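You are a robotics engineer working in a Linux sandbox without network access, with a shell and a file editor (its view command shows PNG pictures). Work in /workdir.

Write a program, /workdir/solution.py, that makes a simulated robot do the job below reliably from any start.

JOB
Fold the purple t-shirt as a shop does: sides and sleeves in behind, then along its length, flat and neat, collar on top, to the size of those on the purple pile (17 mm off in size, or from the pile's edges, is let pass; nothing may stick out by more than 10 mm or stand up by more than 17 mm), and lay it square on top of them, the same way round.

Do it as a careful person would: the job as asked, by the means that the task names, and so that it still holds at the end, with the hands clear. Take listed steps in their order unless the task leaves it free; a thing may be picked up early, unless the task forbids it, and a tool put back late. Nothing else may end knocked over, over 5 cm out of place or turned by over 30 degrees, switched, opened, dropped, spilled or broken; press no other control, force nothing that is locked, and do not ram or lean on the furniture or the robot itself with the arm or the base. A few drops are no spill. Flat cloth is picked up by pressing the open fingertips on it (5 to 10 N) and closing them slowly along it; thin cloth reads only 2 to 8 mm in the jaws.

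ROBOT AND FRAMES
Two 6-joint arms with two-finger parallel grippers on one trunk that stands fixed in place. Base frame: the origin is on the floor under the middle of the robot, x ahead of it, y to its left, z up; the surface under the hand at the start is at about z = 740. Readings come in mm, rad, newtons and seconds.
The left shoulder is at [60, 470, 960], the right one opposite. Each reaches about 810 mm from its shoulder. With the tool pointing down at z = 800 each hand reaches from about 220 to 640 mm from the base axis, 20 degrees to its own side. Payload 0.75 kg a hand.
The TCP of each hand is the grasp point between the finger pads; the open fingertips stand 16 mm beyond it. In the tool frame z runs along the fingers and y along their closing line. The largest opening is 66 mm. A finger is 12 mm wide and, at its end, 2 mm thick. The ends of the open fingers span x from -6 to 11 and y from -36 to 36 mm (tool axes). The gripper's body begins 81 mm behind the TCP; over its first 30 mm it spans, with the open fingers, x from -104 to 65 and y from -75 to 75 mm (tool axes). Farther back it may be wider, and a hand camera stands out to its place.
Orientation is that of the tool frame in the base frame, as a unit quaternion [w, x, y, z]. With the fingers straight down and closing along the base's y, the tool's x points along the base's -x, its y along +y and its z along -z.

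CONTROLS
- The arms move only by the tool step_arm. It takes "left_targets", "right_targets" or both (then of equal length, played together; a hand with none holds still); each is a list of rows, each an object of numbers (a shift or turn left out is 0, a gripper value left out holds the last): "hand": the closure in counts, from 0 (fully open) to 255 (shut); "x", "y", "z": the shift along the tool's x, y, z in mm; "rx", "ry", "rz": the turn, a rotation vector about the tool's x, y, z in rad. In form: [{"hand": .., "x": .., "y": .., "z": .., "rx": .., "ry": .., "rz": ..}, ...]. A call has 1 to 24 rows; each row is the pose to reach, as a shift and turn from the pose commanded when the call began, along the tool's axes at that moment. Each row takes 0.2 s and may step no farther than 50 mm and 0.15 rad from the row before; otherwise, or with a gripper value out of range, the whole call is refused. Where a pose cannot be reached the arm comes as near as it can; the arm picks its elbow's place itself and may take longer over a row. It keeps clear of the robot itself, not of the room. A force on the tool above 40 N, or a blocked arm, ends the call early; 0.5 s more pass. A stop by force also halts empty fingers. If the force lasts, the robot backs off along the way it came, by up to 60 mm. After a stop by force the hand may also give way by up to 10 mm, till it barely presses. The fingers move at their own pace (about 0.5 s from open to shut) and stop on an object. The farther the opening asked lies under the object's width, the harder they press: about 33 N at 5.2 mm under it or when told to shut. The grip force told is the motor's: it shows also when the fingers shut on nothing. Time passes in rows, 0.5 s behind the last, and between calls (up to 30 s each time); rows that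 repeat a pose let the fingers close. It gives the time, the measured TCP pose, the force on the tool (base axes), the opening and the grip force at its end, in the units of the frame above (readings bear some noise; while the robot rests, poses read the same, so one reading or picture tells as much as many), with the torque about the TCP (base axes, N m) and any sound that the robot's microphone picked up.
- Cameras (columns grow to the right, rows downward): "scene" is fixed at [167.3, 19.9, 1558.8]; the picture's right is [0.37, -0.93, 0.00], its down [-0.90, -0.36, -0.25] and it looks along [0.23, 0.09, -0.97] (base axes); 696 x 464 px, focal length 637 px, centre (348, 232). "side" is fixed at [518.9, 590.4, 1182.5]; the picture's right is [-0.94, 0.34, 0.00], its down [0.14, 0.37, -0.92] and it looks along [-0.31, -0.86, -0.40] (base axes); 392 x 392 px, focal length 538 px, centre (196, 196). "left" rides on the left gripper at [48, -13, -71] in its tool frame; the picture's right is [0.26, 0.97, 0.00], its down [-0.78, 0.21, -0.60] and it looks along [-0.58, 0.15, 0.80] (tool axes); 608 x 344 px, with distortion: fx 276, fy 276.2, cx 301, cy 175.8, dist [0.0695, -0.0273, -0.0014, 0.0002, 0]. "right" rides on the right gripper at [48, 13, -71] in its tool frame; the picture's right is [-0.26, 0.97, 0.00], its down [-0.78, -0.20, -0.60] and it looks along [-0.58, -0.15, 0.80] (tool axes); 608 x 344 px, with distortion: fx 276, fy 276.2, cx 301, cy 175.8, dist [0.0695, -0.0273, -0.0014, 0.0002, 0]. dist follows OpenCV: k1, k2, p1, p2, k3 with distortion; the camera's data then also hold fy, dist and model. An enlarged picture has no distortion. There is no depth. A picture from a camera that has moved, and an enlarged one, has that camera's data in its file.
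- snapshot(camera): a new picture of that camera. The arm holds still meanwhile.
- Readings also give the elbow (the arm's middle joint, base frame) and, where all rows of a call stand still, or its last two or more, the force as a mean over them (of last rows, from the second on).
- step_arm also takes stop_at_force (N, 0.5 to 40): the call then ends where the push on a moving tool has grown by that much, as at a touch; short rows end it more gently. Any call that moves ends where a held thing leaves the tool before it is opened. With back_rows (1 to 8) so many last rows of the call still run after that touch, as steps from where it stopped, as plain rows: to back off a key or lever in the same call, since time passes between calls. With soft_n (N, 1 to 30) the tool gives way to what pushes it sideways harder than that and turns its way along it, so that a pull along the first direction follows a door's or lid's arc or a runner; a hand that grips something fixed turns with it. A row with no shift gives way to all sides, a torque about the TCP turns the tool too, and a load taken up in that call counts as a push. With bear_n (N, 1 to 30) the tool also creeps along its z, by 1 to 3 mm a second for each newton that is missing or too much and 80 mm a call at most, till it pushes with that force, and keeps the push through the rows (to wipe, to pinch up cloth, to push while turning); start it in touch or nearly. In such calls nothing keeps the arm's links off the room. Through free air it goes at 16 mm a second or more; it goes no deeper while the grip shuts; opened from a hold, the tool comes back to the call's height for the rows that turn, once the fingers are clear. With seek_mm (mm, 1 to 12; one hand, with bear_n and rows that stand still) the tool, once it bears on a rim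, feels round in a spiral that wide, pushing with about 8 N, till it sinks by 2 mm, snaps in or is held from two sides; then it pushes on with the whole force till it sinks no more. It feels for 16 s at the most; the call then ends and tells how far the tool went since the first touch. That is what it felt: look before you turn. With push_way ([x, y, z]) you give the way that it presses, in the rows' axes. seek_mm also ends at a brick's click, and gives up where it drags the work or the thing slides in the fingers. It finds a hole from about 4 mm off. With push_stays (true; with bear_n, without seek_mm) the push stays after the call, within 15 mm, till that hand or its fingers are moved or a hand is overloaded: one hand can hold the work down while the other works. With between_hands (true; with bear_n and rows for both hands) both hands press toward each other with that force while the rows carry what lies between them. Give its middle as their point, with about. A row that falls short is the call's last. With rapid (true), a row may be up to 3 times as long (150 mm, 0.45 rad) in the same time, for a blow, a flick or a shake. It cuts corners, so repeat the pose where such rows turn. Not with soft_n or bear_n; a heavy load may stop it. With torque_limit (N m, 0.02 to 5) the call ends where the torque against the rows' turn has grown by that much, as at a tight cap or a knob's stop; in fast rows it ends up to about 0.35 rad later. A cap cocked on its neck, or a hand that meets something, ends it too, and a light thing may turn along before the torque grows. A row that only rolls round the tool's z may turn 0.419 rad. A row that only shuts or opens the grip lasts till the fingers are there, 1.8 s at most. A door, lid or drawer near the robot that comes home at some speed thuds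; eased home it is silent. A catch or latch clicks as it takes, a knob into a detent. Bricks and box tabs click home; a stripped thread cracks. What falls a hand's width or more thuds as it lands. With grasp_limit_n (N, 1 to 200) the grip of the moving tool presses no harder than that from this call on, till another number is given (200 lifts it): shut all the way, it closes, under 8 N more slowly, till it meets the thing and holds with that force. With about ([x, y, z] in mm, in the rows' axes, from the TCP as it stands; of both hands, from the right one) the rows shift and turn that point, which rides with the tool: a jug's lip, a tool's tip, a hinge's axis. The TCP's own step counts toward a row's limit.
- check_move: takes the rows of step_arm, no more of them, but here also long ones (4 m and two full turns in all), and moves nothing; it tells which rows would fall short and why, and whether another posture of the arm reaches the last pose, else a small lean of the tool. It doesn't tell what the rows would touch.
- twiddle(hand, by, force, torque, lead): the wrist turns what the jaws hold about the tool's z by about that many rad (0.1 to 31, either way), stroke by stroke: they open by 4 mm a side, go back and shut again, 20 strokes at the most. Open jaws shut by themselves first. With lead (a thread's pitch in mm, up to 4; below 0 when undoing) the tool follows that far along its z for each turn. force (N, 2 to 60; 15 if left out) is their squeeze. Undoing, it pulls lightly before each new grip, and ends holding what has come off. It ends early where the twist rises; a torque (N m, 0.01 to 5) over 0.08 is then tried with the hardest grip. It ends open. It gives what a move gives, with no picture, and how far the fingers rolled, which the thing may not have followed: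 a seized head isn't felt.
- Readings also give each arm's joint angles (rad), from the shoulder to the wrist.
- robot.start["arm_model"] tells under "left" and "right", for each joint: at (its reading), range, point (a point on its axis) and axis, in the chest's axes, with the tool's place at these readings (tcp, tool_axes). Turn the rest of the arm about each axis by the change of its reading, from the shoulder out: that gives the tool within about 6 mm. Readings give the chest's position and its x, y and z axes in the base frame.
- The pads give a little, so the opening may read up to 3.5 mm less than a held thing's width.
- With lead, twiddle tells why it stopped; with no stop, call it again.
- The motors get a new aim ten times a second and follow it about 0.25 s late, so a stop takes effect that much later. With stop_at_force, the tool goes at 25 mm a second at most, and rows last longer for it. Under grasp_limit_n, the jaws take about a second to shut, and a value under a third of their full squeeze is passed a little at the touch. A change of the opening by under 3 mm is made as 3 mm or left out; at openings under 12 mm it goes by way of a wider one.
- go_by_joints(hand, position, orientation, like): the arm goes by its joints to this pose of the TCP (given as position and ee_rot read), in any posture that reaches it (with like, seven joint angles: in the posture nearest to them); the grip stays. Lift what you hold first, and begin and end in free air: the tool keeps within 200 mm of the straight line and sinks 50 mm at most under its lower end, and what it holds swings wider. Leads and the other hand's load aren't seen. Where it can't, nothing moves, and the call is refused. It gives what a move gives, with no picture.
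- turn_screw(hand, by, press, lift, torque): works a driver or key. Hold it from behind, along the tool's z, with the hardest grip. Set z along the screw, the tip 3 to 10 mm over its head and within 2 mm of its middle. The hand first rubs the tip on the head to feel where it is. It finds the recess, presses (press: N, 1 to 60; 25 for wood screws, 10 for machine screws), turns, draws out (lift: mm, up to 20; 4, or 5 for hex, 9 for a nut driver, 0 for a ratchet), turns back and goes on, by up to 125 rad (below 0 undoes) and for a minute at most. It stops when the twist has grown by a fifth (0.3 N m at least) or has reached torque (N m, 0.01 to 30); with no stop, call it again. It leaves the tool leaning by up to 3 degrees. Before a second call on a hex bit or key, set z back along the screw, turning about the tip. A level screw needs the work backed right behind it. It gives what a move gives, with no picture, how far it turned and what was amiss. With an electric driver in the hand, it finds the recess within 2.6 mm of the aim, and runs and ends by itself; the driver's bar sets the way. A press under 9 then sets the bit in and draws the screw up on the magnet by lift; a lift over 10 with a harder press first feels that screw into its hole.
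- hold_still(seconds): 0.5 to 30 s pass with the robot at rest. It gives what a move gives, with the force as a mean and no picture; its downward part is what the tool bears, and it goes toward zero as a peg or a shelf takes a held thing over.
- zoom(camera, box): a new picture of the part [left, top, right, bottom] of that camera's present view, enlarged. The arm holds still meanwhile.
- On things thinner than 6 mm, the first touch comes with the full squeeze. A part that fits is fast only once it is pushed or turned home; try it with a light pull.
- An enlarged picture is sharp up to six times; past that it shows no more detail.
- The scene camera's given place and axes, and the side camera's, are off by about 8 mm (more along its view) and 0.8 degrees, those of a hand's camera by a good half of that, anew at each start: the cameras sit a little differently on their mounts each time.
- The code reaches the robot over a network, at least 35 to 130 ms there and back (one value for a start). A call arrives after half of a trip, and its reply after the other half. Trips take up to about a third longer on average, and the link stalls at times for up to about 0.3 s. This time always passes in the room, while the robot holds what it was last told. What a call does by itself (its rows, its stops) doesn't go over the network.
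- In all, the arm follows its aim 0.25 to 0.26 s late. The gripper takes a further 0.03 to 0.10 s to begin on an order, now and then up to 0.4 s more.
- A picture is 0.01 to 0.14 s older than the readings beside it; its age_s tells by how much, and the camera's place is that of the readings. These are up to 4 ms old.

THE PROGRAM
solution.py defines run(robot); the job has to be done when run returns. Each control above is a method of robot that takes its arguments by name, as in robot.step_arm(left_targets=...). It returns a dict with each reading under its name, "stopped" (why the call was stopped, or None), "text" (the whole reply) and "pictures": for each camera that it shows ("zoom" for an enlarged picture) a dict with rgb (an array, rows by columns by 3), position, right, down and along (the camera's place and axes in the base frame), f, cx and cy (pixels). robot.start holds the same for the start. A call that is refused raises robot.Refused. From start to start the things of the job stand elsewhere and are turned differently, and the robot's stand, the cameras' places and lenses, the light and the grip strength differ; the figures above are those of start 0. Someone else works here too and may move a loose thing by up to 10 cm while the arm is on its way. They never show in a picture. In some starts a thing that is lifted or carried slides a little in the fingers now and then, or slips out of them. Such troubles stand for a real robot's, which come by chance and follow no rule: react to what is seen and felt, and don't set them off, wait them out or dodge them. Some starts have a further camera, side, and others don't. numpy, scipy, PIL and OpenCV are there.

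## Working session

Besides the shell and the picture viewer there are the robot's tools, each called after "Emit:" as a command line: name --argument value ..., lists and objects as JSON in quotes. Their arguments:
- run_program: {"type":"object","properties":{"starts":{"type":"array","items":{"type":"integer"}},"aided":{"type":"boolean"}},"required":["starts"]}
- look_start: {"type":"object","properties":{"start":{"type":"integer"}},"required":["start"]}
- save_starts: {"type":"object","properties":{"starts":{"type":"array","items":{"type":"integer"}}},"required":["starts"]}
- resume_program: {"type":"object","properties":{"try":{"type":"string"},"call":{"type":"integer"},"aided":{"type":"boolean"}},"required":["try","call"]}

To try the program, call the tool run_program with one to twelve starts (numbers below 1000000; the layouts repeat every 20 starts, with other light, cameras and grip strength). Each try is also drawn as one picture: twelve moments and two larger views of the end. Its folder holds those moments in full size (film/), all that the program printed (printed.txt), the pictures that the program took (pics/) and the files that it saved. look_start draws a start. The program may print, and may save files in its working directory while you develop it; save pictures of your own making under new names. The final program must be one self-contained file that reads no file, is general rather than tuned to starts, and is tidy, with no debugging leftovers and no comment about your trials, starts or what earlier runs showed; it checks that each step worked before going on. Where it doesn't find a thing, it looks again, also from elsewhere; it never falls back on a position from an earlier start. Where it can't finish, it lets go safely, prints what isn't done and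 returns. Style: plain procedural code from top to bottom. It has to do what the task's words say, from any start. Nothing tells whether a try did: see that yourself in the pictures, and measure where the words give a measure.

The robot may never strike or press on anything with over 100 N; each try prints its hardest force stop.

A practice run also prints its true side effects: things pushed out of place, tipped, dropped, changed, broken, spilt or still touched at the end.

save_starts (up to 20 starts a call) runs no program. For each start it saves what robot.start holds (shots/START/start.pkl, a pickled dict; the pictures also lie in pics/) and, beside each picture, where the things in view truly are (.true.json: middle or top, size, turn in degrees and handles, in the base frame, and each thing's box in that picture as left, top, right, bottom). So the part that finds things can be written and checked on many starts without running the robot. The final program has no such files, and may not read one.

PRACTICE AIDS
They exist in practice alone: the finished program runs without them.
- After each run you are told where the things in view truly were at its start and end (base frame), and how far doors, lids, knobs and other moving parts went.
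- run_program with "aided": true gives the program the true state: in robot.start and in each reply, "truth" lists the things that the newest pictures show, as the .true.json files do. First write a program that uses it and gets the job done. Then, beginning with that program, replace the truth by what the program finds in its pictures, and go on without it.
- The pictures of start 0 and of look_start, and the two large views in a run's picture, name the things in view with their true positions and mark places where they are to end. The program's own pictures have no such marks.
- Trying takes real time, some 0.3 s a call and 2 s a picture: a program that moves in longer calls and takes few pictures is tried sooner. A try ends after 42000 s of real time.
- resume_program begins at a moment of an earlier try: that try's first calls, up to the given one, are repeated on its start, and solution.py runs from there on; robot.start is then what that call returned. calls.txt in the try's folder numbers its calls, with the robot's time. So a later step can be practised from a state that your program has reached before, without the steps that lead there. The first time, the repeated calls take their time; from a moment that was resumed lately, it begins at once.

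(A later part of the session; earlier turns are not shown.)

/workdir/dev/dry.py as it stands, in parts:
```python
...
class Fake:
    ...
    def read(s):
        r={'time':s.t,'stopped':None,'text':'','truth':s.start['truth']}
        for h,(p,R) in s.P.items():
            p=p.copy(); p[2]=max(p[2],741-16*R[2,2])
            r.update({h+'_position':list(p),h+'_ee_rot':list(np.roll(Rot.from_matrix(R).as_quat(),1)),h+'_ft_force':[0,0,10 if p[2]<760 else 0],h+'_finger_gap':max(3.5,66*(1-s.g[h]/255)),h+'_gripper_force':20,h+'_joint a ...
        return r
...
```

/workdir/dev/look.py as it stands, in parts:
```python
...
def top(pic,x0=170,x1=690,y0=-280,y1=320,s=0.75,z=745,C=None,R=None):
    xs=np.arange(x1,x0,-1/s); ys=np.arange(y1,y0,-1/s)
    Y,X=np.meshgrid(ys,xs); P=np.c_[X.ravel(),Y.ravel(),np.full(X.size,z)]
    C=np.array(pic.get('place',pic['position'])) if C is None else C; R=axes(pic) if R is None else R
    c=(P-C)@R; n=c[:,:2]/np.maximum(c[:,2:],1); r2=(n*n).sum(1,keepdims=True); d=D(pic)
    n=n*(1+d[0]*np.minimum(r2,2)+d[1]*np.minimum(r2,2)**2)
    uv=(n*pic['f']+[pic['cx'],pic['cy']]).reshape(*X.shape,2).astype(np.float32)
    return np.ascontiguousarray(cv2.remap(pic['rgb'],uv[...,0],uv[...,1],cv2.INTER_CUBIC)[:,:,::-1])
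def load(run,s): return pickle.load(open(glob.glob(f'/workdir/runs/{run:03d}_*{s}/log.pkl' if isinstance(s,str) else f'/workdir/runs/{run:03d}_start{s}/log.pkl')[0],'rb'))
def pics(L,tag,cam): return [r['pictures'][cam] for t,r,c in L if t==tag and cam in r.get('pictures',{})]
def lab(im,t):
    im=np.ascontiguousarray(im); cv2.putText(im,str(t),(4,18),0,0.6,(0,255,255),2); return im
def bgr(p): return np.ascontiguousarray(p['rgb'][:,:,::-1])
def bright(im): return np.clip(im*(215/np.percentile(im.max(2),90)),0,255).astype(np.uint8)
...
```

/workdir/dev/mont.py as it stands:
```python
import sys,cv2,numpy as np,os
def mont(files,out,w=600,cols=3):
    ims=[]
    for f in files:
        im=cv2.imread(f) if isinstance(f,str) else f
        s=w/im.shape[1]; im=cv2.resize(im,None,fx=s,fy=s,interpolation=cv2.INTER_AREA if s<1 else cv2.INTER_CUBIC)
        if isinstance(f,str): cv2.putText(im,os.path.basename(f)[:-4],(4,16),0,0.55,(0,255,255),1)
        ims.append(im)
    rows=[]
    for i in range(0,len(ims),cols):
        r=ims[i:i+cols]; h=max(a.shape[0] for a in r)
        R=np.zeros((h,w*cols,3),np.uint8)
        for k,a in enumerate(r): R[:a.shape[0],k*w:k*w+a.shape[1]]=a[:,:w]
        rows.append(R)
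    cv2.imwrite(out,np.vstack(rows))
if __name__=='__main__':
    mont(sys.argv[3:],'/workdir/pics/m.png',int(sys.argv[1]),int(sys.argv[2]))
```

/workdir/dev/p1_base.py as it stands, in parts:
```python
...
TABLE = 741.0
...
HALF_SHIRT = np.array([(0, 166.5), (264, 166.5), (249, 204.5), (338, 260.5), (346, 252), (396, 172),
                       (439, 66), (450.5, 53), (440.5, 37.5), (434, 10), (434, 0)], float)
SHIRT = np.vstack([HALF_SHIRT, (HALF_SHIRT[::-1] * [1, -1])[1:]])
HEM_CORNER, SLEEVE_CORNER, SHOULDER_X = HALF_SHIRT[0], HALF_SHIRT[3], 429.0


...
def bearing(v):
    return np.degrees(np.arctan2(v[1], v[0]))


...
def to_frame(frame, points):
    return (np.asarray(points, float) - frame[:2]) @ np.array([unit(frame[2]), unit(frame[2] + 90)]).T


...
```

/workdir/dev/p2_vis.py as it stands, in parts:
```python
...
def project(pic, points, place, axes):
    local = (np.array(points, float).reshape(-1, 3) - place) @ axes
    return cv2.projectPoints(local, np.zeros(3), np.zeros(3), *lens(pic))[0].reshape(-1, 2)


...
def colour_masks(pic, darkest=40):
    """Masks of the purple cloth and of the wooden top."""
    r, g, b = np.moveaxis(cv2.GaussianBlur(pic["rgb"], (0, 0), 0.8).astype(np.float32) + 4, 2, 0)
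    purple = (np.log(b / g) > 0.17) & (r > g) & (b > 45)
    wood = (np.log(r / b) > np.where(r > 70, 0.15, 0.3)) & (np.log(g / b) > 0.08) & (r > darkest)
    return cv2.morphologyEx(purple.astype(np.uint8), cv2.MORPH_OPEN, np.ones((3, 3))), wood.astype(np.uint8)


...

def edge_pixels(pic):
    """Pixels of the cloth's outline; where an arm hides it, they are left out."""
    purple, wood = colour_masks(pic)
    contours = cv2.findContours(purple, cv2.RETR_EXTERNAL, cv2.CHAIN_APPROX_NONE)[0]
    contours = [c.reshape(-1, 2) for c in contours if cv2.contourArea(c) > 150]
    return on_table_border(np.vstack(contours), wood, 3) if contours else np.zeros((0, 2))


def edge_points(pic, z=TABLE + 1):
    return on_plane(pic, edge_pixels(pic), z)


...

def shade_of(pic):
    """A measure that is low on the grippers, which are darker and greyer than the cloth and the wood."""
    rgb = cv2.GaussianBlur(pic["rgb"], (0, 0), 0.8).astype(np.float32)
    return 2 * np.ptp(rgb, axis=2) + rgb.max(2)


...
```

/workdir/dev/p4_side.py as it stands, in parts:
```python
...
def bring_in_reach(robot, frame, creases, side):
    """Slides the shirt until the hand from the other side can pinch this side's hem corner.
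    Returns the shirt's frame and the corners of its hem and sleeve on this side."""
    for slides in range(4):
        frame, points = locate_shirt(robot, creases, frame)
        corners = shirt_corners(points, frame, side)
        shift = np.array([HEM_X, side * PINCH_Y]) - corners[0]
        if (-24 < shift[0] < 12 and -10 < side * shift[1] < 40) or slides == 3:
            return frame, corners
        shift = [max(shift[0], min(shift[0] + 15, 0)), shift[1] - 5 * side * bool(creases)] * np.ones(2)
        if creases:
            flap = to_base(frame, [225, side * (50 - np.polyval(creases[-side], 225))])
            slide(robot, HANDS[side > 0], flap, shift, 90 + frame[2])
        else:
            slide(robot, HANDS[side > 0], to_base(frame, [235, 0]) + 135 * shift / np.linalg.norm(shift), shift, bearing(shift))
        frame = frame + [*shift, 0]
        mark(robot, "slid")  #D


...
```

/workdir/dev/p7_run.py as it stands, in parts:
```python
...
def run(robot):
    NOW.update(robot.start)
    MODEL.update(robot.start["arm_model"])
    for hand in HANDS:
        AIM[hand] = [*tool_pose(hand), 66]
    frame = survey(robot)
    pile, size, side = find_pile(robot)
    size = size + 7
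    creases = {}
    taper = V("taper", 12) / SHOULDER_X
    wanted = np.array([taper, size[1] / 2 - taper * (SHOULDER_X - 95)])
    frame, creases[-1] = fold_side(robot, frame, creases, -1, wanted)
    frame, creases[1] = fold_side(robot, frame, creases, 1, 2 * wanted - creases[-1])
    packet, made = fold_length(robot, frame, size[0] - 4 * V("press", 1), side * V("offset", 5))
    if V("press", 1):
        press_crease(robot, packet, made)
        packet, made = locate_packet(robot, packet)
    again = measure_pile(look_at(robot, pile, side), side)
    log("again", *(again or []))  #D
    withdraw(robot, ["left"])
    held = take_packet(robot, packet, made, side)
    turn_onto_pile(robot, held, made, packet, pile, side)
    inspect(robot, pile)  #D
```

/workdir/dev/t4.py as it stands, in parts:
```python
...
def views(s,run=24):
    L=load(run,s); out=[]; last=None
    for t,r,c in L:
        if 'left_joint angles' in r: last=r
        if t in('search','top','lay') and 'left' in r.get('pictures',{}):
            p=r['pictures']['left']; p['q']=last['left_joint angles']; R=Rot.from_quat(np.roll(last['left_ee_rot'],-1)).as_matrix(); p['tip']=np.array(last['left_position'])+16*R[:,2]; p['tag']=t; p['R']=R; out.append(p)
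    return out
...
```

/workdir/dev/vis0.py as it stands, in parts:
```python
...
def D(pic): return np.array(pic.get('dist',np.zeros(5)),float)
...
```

View /workdir/pics/m.png

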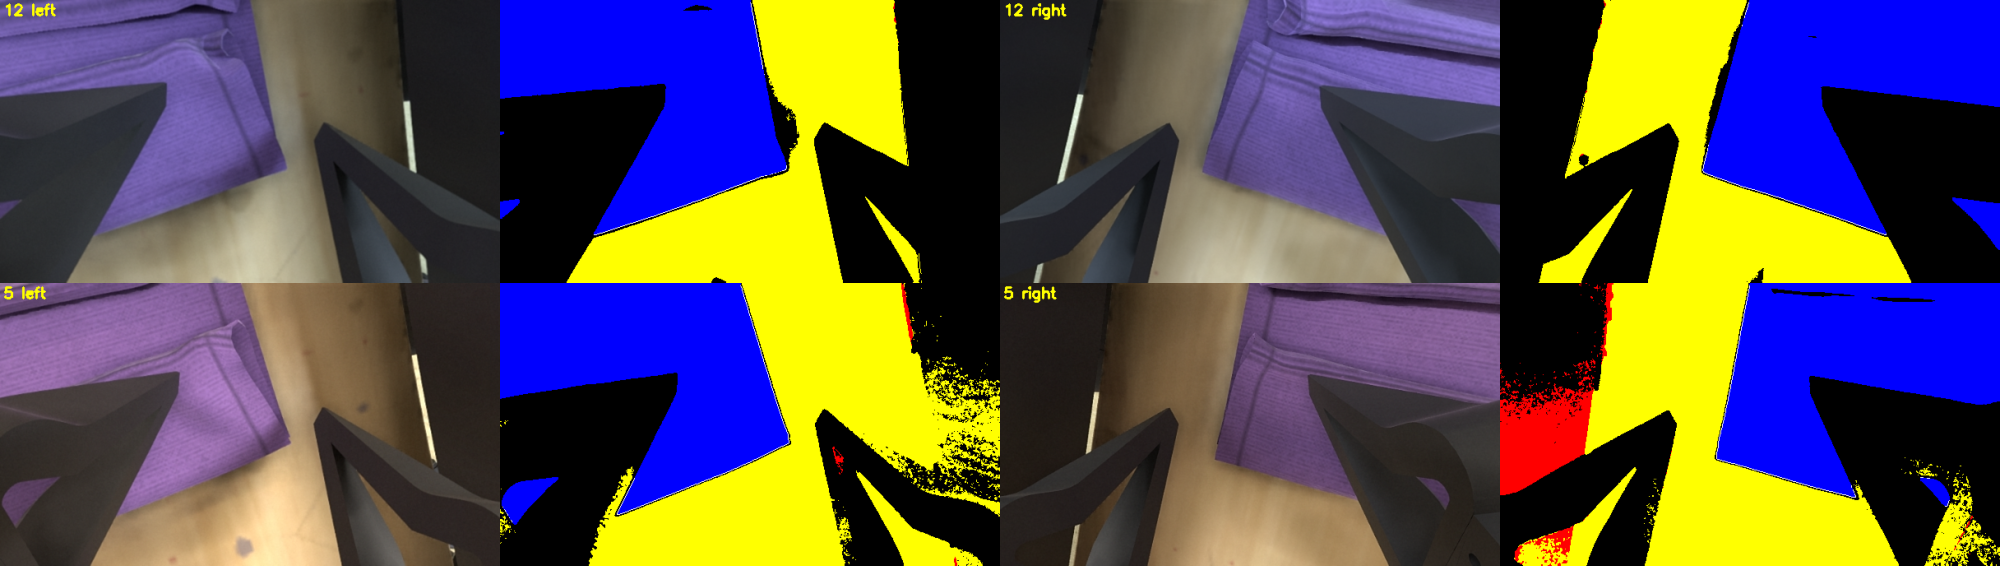

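```bash
cd /workdir/dev; cat > cv.py <<'E'
from look import *
exec(open('p1_base.py').read())
def log(*a): pass
exec(open('p2_vis.py').read())
ims=[];A=[]
for s in list(range(20))+list(range(900,940)):
    S=pickle.load(open(f'../shots/{s}/start.pkl','rb')); p=S['pictures']['scene']
    R=np.array([p['right'],p['down'],p['along']]).T; C=np.array(p['position'])
    def inside(P):
        uv=project(p,np.c_[P,np.full(len(P),742)],C,R); h,w=p['rgb'].shape[:2]
        return np.min([uv[:,0],w-uv[:,0],uv[:,1],h-uv[:,1]],0)
    xs=np.arange(100,900.); m=[int(xs[inside(np.c_[xs,xs*0+y])>3].max()) for y in (-230,-90,10,110,270)]
    if m[2]<700: print(s,np.round(C).astype(int).tolist(),'rot',int(bearing(p['right'])),'xmax',m); ims.append(lab(bgr(p),s))
mont(ims,'../pics/m.png',380,5)
E
python3 cv.py
```

```text
2 [439, -26, 1556] rot 67 xmax [433, 492, 534, 575, 643]
11 [350, 7, 1570] rot 80 xmax [531, 555, 572, 589, 617]
14 [487, 138, 1538] rot 131 xmax [699, 660, 573, 486, 346]
15 [241, 12, 1569] rot -88 xmax [662, 658, 655, 651, 646]
18 [208, -5, 1568] rot -78 xmax [747, 718, 698, 677, 644]
19 [418, -155, 1546] rot 32 xmax [259, 476, 632, 740, 677]
902 [475, 199, 1532] rot 138 xmax [673, 724, 611, 497, 317]
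903 [543, 48, 1524] rot 107 xmax [584, 539, 507, 475, 425]
905 [434, -66, 1556] rot 56 xmax [400, 491, 557, 622, 688]
918 [446, 196, 1545] rot 143 xmax [681, 746, 627, 493, 277]
919 [566, 70, 1525] rot 95 xmax [523, 509, 499, 489, 473]
921 [529, -1, 1536] rot 86 xmax [488, 497, 502, 508, 518]
923 [458, -111, 1540] rot 49 xmax [366, 486, 572, 657, 665]
928 [549, -9, 1521] rot 84 xmax [473, 487, 497, 507, 523]
933 [375, -6, 1571] rot 72 xmax [487, 531, 562, 593, 643]
936 [254, 9, 1570] rot -83 xmax [673, 657, 646, 635, 617]
939 [360, -15, 1568] rot 60 xmax [455, 535, 591, 648, 732]
```

View /workdir/pics/m.png

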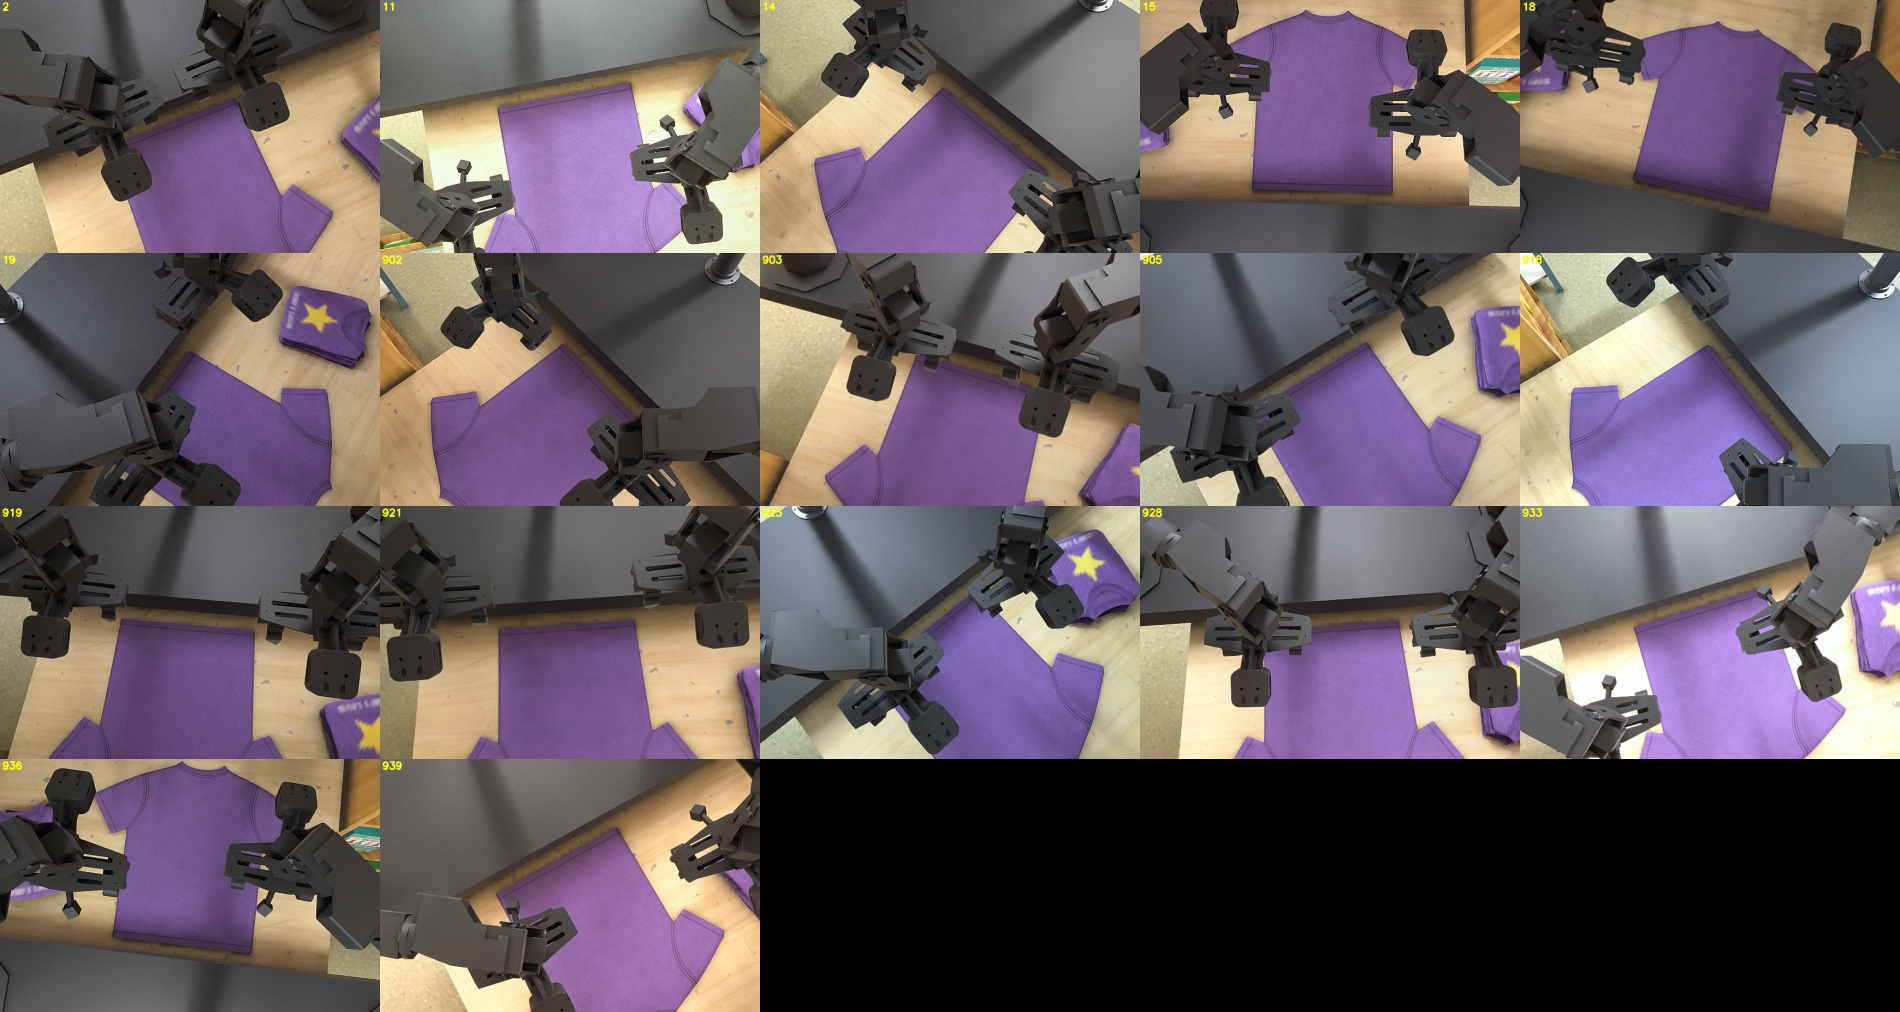

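```bash
cd /workdir/dev
cat > cl.py <<'E'
import re,glob,numpy as np
for f in sorted(glob.glob('../runs/02[78]_start*/out.txt')):
    T=open(f).read().split('\n'); g=lambda k:[[float(x) for x in re.findall(r'-?\d+\.?\d*|nan',l)] for l in T if l.startswith(k)]
    if not g('drawn '): continue
    st=g('strip')[0]; d=g('drawn ')[0]; D=g('#drawn')[0]; h=g('held')[0]; pk=g('packet'); fo=g('folded')
    print(f.split('/')[2],'strip',st[:3],'w',st[3:6],'len',round(st[7]-st[6]),'collar x',round(d[0]+d[3]),'neck',D[8:10],'turn',d[2],'mid y at collar',round(d[1]+d[3]*np.radians(d[2])),'packet',pk[-1][:5], 'tip-neck',round(d[0]+d[3]-D[8]))
E
python3 cl.py; grep -v "^  t=" ../runs/028_start19/out.txt | cut -c1-200 | tail -22
```

```text
027_start0 strip [243.4, 5.8, 2.2] w [162.1, 173.1, 184.2] len 437 collar x 489 neck [474.0, 8.0] turn 0.7 mid y at collar 5 packet [380.2, 4.1, 0.3, 217.5, 180.9] tip-neck 15
027_start1 strip [244.2, 11.5, 1.6] w [165.3, 177.7, 190.1] len 437 collar x 491 neck [478.0, 21.0] turn 0.4 mid y at collar 23 packet [378.9, 22.2, -1.0, 228.7, 183.9] tip-neck 13
027_start10 strip [235.8, 14.8, 1.1] w [169.9, 180.0, 190.1] len 438 collar x 506 neck [495.0, 7.0] turn -0.1 mid y at collar 7 packet [393.7, 7.6, 0.5, 229.8, 185.3] tip-neck 11
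027_start16 strip [242.1, 16.6, 0.5] w [162.4, 174.9, 187.4] len 437 collar x 484 neck [469.0, 13.0] turn -0.8 mid y at collar 15 packet [374.2, 18.0, -2.8, 222.7, 183.1] tip-neck 15
027_start18 strip [239.6, 12.9, 2.5] w [162.7, 178.8, 195.0] len 439 collar x 489 neck [474.0, 18.0] turn 1.2 mid y at collar 29 packet [376.8, 25.5, 1.8, 223.9, 187.6] tip-neck 15
027_start3 strip [233.7, 4.3, 2.7] w [165.7, 176.3, 186.8] len 439 collar x 495 neck [485.0, 0.0] turn 1.4 mid y at collar 4 packet [392.0, 4.6, -1.6, 230.8, 186.6] tip-neck 10
027_start4 strip [239.8, 4.0, 2.5] w [159.8, 177.1, 194.5] len 437 collar x 483 neck [466.0, 25.0] turn 3.6 mid y at collar 31 packet [373.7, 23.7, 3.9, 216.8, 186.8] tip-neck 17
027_start5 strip [240.7, 13.2, 1.5] w [169.7, 182.4, 195.1] len 438 collar x 495 neck [480.0, -5.0] turn -2.0 mid y at collar -3 packet [384.5, 2.2, -2.1, 228.0, 189.6] tip-neck 15
027_start6 strip [248.8, 2.6, 3.2] w [162.0, 174.6, 187.1] len 439 collar x 493 neck [478.0, -7.0] turn 1.9 mid y at collar -5 packet [381.1, -9.3, 2.7, 223.0, 180.3] tip-neck 15
027_start7 strip [235.7, -1.7, 3.5] w [164.1, 174.6, 185.2] len 439 collar x 499 neck [488.0, 6.0] turn 1.7 mid y at collar 8 packet [391.1, 5.0, 1.7, 227.1, 182.3] tip-neck 11
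027_start9 strip [242.7, 4.8, 2.3] w [164.9, 178.3, 191.7] len 438 collar x 493 neck [477.0, 1.0] turn 1.6 mid y at collar 3 packet [380.0, 0.1, 2.6, 226.1, 184.7] tip-neck 16
028_start0 strip [244.9, 3.6, 3.1] w [162.3, 176.5, 190.7] len 438 collar x 489 neck [473.0, 1.0] turn 0.7 mid y at collar 3 packet [377.3, 2.2, -0.2, 220.5, 185.2] tip-neck 16
028_start10 strip [238.1, 8.3, 1.6] w [169.3, 180.1, 190.9] len 438 collar x 504 neck [492.0, 4.0] turn -1.1 mid y at collar 3 packet [396.2, 5.6, -5.0, 231.6, 185.7] tip-neck 12
028_start13 strip [238.2, 13.7, 0.7] w [161.6, 176.9, 192.3] len 440 collar x 489 neck [475.0, 24.0] turn 0.9 mid y at collar 30 packet [381.6, 30.1, -1.5, 222.5, 184.1] tip-neck 14
028_start15 strip [236.2, 11.0, 0.7] w [165.8, 176.2, 186.6] len 435 collar x 496 neck [480.0, -14.0] turn -2.4 mid y at collar -22 packet [381.3, -18.5, -0.2, 229.4, 184.9] tip-neck 16
028_start17 strip [238.6, 7.2, 2.2] w [163.4, 177.2, 191.0] len 440 collar x 491 neck [478.0, 2.0] turn 0.2 mid y at collar 3 packet [381.3, 3.8, -1.3, 223.5, 184.0] tip-neck 13
028_start19 strip [237.8, 15.0, -0.5] w [166.5, 177.9, 189.2] len 441 collar x 495 neck [479.0, 34.0] turn 0.1 mid y at collar 33 packet [382.7, 34.6, -0.6, 226.0, 185.4] tip-neck 16
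028_start5 strip [246.4, 11.6, 1.3] w [172.8, 180.4, 188.0] len 438 collar x 490 neck [476.0, -14.0] turn -2.7 mid y at collar -15 packet [375.6, -9.9, -1.3, 227.2, 185.0] tip-neck 14
028_start8 strip [241.3, 12.2, 1.9] w [171.0, 187.9, 204.8] len 440 collar x 503 neck [488.0, 5.0] turn 1.4 mid y at collar 10 packet [383.7, 8.9, 1.5, 236.3, 196.7] tip-neck 15
#side own [[246.0, -6.0], [247.0, 29.0], [580.0, -49.0], [578.0, 60.0]] neck [666.0, 14.0, 742.0] top 763.0 c [465.0, 11.0, 746.0] corners [[664.0, 97.0], [234.0, 96.0], [235.0, -68.0], [658.0, -77.0]
folded [88.5, 90.0, 91.5] [86.8, 89.7, 92.7]
strip [237.8, 15.0, -0.5] [166.5, 177.9, 189.2] 1.2 442.3
hem 1.0 -5.4 1.2 61.4 57.1
hem -1.0 1.1 1.2 62.1 57.1
held [21.2, 39.3] [20.7, -40.3] [-6.5, 4.4] [-0.1, -5.0]
#drawn own [[153.0, -4.0], [145.0, 25.0], [394.0, -32.0], [390.0, 79.0]] neck [479.0, 34.0, 742.0] top 924.0 c [294.0, 25.0, 786.0] corners [[475.0, 116.0], [141.0, 86.0], [145.0, -68.0], [472.0, -58.
drawn [238.0, 32.1, 0.1] 256.8
#apex own [[261.0, 14.0], [258.0, 45.0], [394.0, -32.0], [390.0, 79.0]] neck [478.0, 34.0, 742.0] top 926.0 c [321.0, 30.0, 783.0] corners [[475.0, 116.0], [247.0, 117.0], [244.0, -60.0], [472.0, -58.
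#hem_laid own [[460.0, 13.0], [456.0, 60.0], [400.0, -33.0], [395.0, 80.0]] neck [480.0, 34.0, 742.0] top 787.0 c [371.0, 33.0, 753.0] corners [[473.0, 121.0], [277.0, 120.0], [281.0, -58.0], [472.0, 
#packet own [[469.0, 11.0], [466.0, 60.0], [399.0, -33.0], [394.0, 80.0]] neck [480.0, 33.0, 742.0] top 780.0 c [371.0, 32.0, 752.0] corners [[473.0, 121.0], [274.0, 120.0], [280.0, -59.0], [472.0, -5
packet [385.8, 35.9, -1.6] [222.1, 186.1]
#packet own [[469.0, 10.0], [466.0, 60.0], [398.0, -34.0], [393.0, 80.0]] neck [479.0, 34.0, 742.0] top 779.0 c [369.0, 31.0, 751.0] corners [[472.0, 121.0], [267.0, 115.0], [279.0, -60.0], [472.0, -5
packet [382.7, 34.6, -0.6] [226.0, 185.4]
again [467.3, 440.2, 17.2] [218.2, 177.3]
error [8.9, -0.3] [374.6, 153.1, 747.7]
scoop [-2.5, 3.8] 750.9
#under own [[469.0, 10.0], [464.0, 60.0], [398.0, -34.0], [392.0, 74.0]] neck [479.0, 34.0, 742.0] top 786.0 c [370.0, 30.0, 753.0] corners [[461.0, 122.0], [275.0, 117.0], [279.0, -59.0], [472.0, -58
held [11.0, 36.9] [226.0, 185.4] 8.0
#scooped own [[467.0, 8.0], [458.0, 62.0], [397.0, -32.0], [392.0, 78.0]] neck [475.0, 35.0, 742.0] top 802.0 c [369.0, 32.0, 757.0] corners [[480.0, 92.0], [281.0, 121.0], [277.0, -55.0], [471.0, -57
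inspect right_side a pose was out of reach
#after own [[521.0, 525.0], [540.0, 434.0], [447.0, 498.0], [480.0, 391.0]] neck [532.0, 474.0, 786.0] top 819.0 c [438.0, 432.0, 794.0] corners [[506.0, 557.0], [320.0, 484.0], [380.0, 318.0], [556.0
```

```bash
cd /workdir/dev; mkdir -p old028; cp p[1-7]_*.py old028/; python3 - <<'E'
import re
s=open('p2_vis.py').read()
s=s.replace('''    """Masks of the purple cloth and of the wooden top."""
    r, g, b = np.moveaxis(cv2.GaussianBlur(pic["rgb"], (0, 0), 0.8).astype(np.float32) + 4, 2, 0)
    purple = (np.log(b / g) > 0.17) & (r > g) & (b > 45)
    wood =''','''    """Masks of the purple cloth and of the wooden top. The cloth's colour tells the picture's colour cast."""
    rgb = cv2.GaussianBlur(pic["rgb"], (0, 0), 0.8).astype(np.float32) + 4
    r, g, b = np.moveaxis(rgb, 2, 0)
    purple = (np.log(b / g) > 0.17) & (r > g) & (b > 45)
    if purple.sum() > 500:
        cast = np.median(rgb[purple], 0) / PURPLE
        r, g, b = np.moveaxis(rgb * cast.mean() / cast, 2, 0)
    wood =''')
s=s.replace('''


def shade_of''','''

def collar_of(points, frame, expected, slack=35):
    """Place along the frame's x of the collar's tips, from as much of the neck and the shoulders as is seen."""
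    x, y = to_frame(frame, points).T
    tips = x + COLLAR_X - np.interp(np.abs(y), HALF_SHIRT[:4:-1, 1], HALF_SHIRT[:4:-1, 0])
    near = (np.abs(y) < 78) & (np.abs(tips - expected) < slack)
    return np.median(tips[near]) if near.sum() >= 12 else None


def shade_of''')
open('p2_vis.py','w').write(s)
s=open('p1_base.py').read()
s=s.replace('''HEM_CORNER, SLEEVE_CORNER, SHOULDER_X = HALF_SHIRT[0], HALF_SHIRT[3], 429.0
''','''HEM_CORNER, SLEEVE_CORNER = HALF_SHIRT[0], HALF_SHIRT[3]
SHOULDER_X, COLLAR_X = 429.0, 448.0
PURPLE = np.array([114.0, 86, 142])
''')
open('p1_base.py','w').write(s)
E
cat > t9.py <<'E'
from look import *
import re
def log(*a): pass
def V(a,b): return b
exec(open('p1_base.py').read())
O=dict(globals()); exec(open('old028/p2_vis.py').read(),O)
exec(open('p2_vis.py').read())
W=[]
for d in sorted(glob.glob('../runs/02[78]_start*')):
    L=pickle.load(open(d+'/log.pkl','rb')); T=open(d+'/out.txt').read().split('\n'); g=lambda k:[[float(x) for x in re.findall(r'-?\d+\.?\d*|nan',l)] for l in T if l.startswith(k)]
    for t,r,c in L:
        for cam,p in r.get('pictures',{}).items():
            if 'place' in p and t in('pinch','survey','locate_shirt','fold_length','locate_packet'):
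                a=set(map(tuple,O['edge_pixels'](p))); b=set(map(tuple,edge_pixels(p))); W.append((len(a-b),len(b-a),len(a),d[-10:],t,cam,p,a,b))
    if not g('drawn '): continue
    dr=g('drawn ')[0]; D=g('#drawn')[0]; P=pics(L,'fold_length','scene'); pk=g('packet')[-1]; st=g('strip')[0]
    c0=collar_of(edge_points(P[0],TABLE+5),np.array(st[:3]),448)
    c1=collar_of(edge_points(P[1],TABLE+5),np.array(dr[:3]),dr[3]); c2=collar_of(edge_points(pics(L,'locate_packet','scene')[-1],TABLE+8),np.array(pk[:3]),pk[3]/2)
    tips=[r for t,r,c in L if t=='move' or 'left_position' in r]
    print(d[-11:],'strip',None if c0 is None else round(c0-st[7],1),'drawn',round(c1-dr[3],1),'packet',round(c2-pk[3]/2,1),'vs neck',round(dr[0]+c1-D[8],1),round(dr[0]+dr[3]-D[8],1), 'len',None if c0 is None else round(c0-st[6]))
ims=[]
for k in (0,1):
  for w in sorted(W,key=lambda w:-w[k])[:6]:
    im=bright(bgr(w[6])); im=np.ascontiguousarray(im)
    for x,y in w[7]&w[8]: im[y,x]=255
    for x,y in w[7]-w[8]: cv2.circle(im,(int(x),int(y)),2,(0,0,255),-1)
    for x,y in w[8]-w[7]: cv2.circle(im,(int(x),int(y)),2,(0,255,0),-1)
    ims.append(lab(cv2.resize(im,(608,344)),f'{w[3]} {w[4]} {w[5]}'))
mont(ims,'../pics/m.png',470,4)
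E
python3 t9.py
```

```text
/027_start0 strip 0.5 drawn 0.4 packet -0.4 vs neck 15.7 15.3 len 438
/027_start1 strip 1.4 drawn 0.9 packet -0.3 vs neck 13.6 12.7 len 439
027_start10 strip 0.9 drawn 0.2 packet -0.5 vs neck 11.5 11.3 len 439
027_start16 strip 0.6 drawn 0.2 packet -0.0 vs neck 14.9 14.7 len 438
027_start18 strip -0.4 drawn 0.2 packet 0.2 vs neck 15.5 15.3 len 439
/027_start3 strip 0.8 drawn 1.2 packet 0.7 vs neck 11.2 10.0 len 440
/027_start4 strip 0.6 drawn -0.1 packet 2.8 vs neck 17.3 17.4 len 438
/027_start5 strip 0.6 drawn 0.7 packet -0.8 vs neck 15.4 14.7 len 439
/027_start6 strip 0.9 drawn 0.5 packet -0.4 vs neck 15.1 14.6 len 440
/027_start7 strip 0.5 drawn 0.6 packet -1.0 vs neck 11.9 11.3 len 439
/027_start9 strip 0.9 drawn 1.2 packet -1.0 vs neck 16.8 15.6 len 439
/028_start0 strip 0.1 drawn 0.2 packet 0.9 vs neck 16.0 15.8 len 438
028_start10 strip 0.6 drawn -0.1 packet -0.7 vs neck 12.2 12.3 len 439
028_start13 strip 0.2 drawn 0.8 packet -0.8 vs neck 15.1 14.3 len 440
028_start15 strip 3.9 drawn 0.5 packet -0.2 vs neck 16.9 16.4 len 439
028_start17 strip 1.3 drawn 1.4 packet -0.2 vs neck 14.8 13.4 len 441
028_start19 strip 1.3 drawn 0.3 packet -0.7 vs neck 16.1 15.8 len 442
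/028_start5 strip 0.6 drawn 0.0 packet -0.5 vs neck 14.2 14.2 len 439
/028_start8 strip -0.1 drawn 0.4 packet -1.4 vs neck 15.3 14.9 len 439
```

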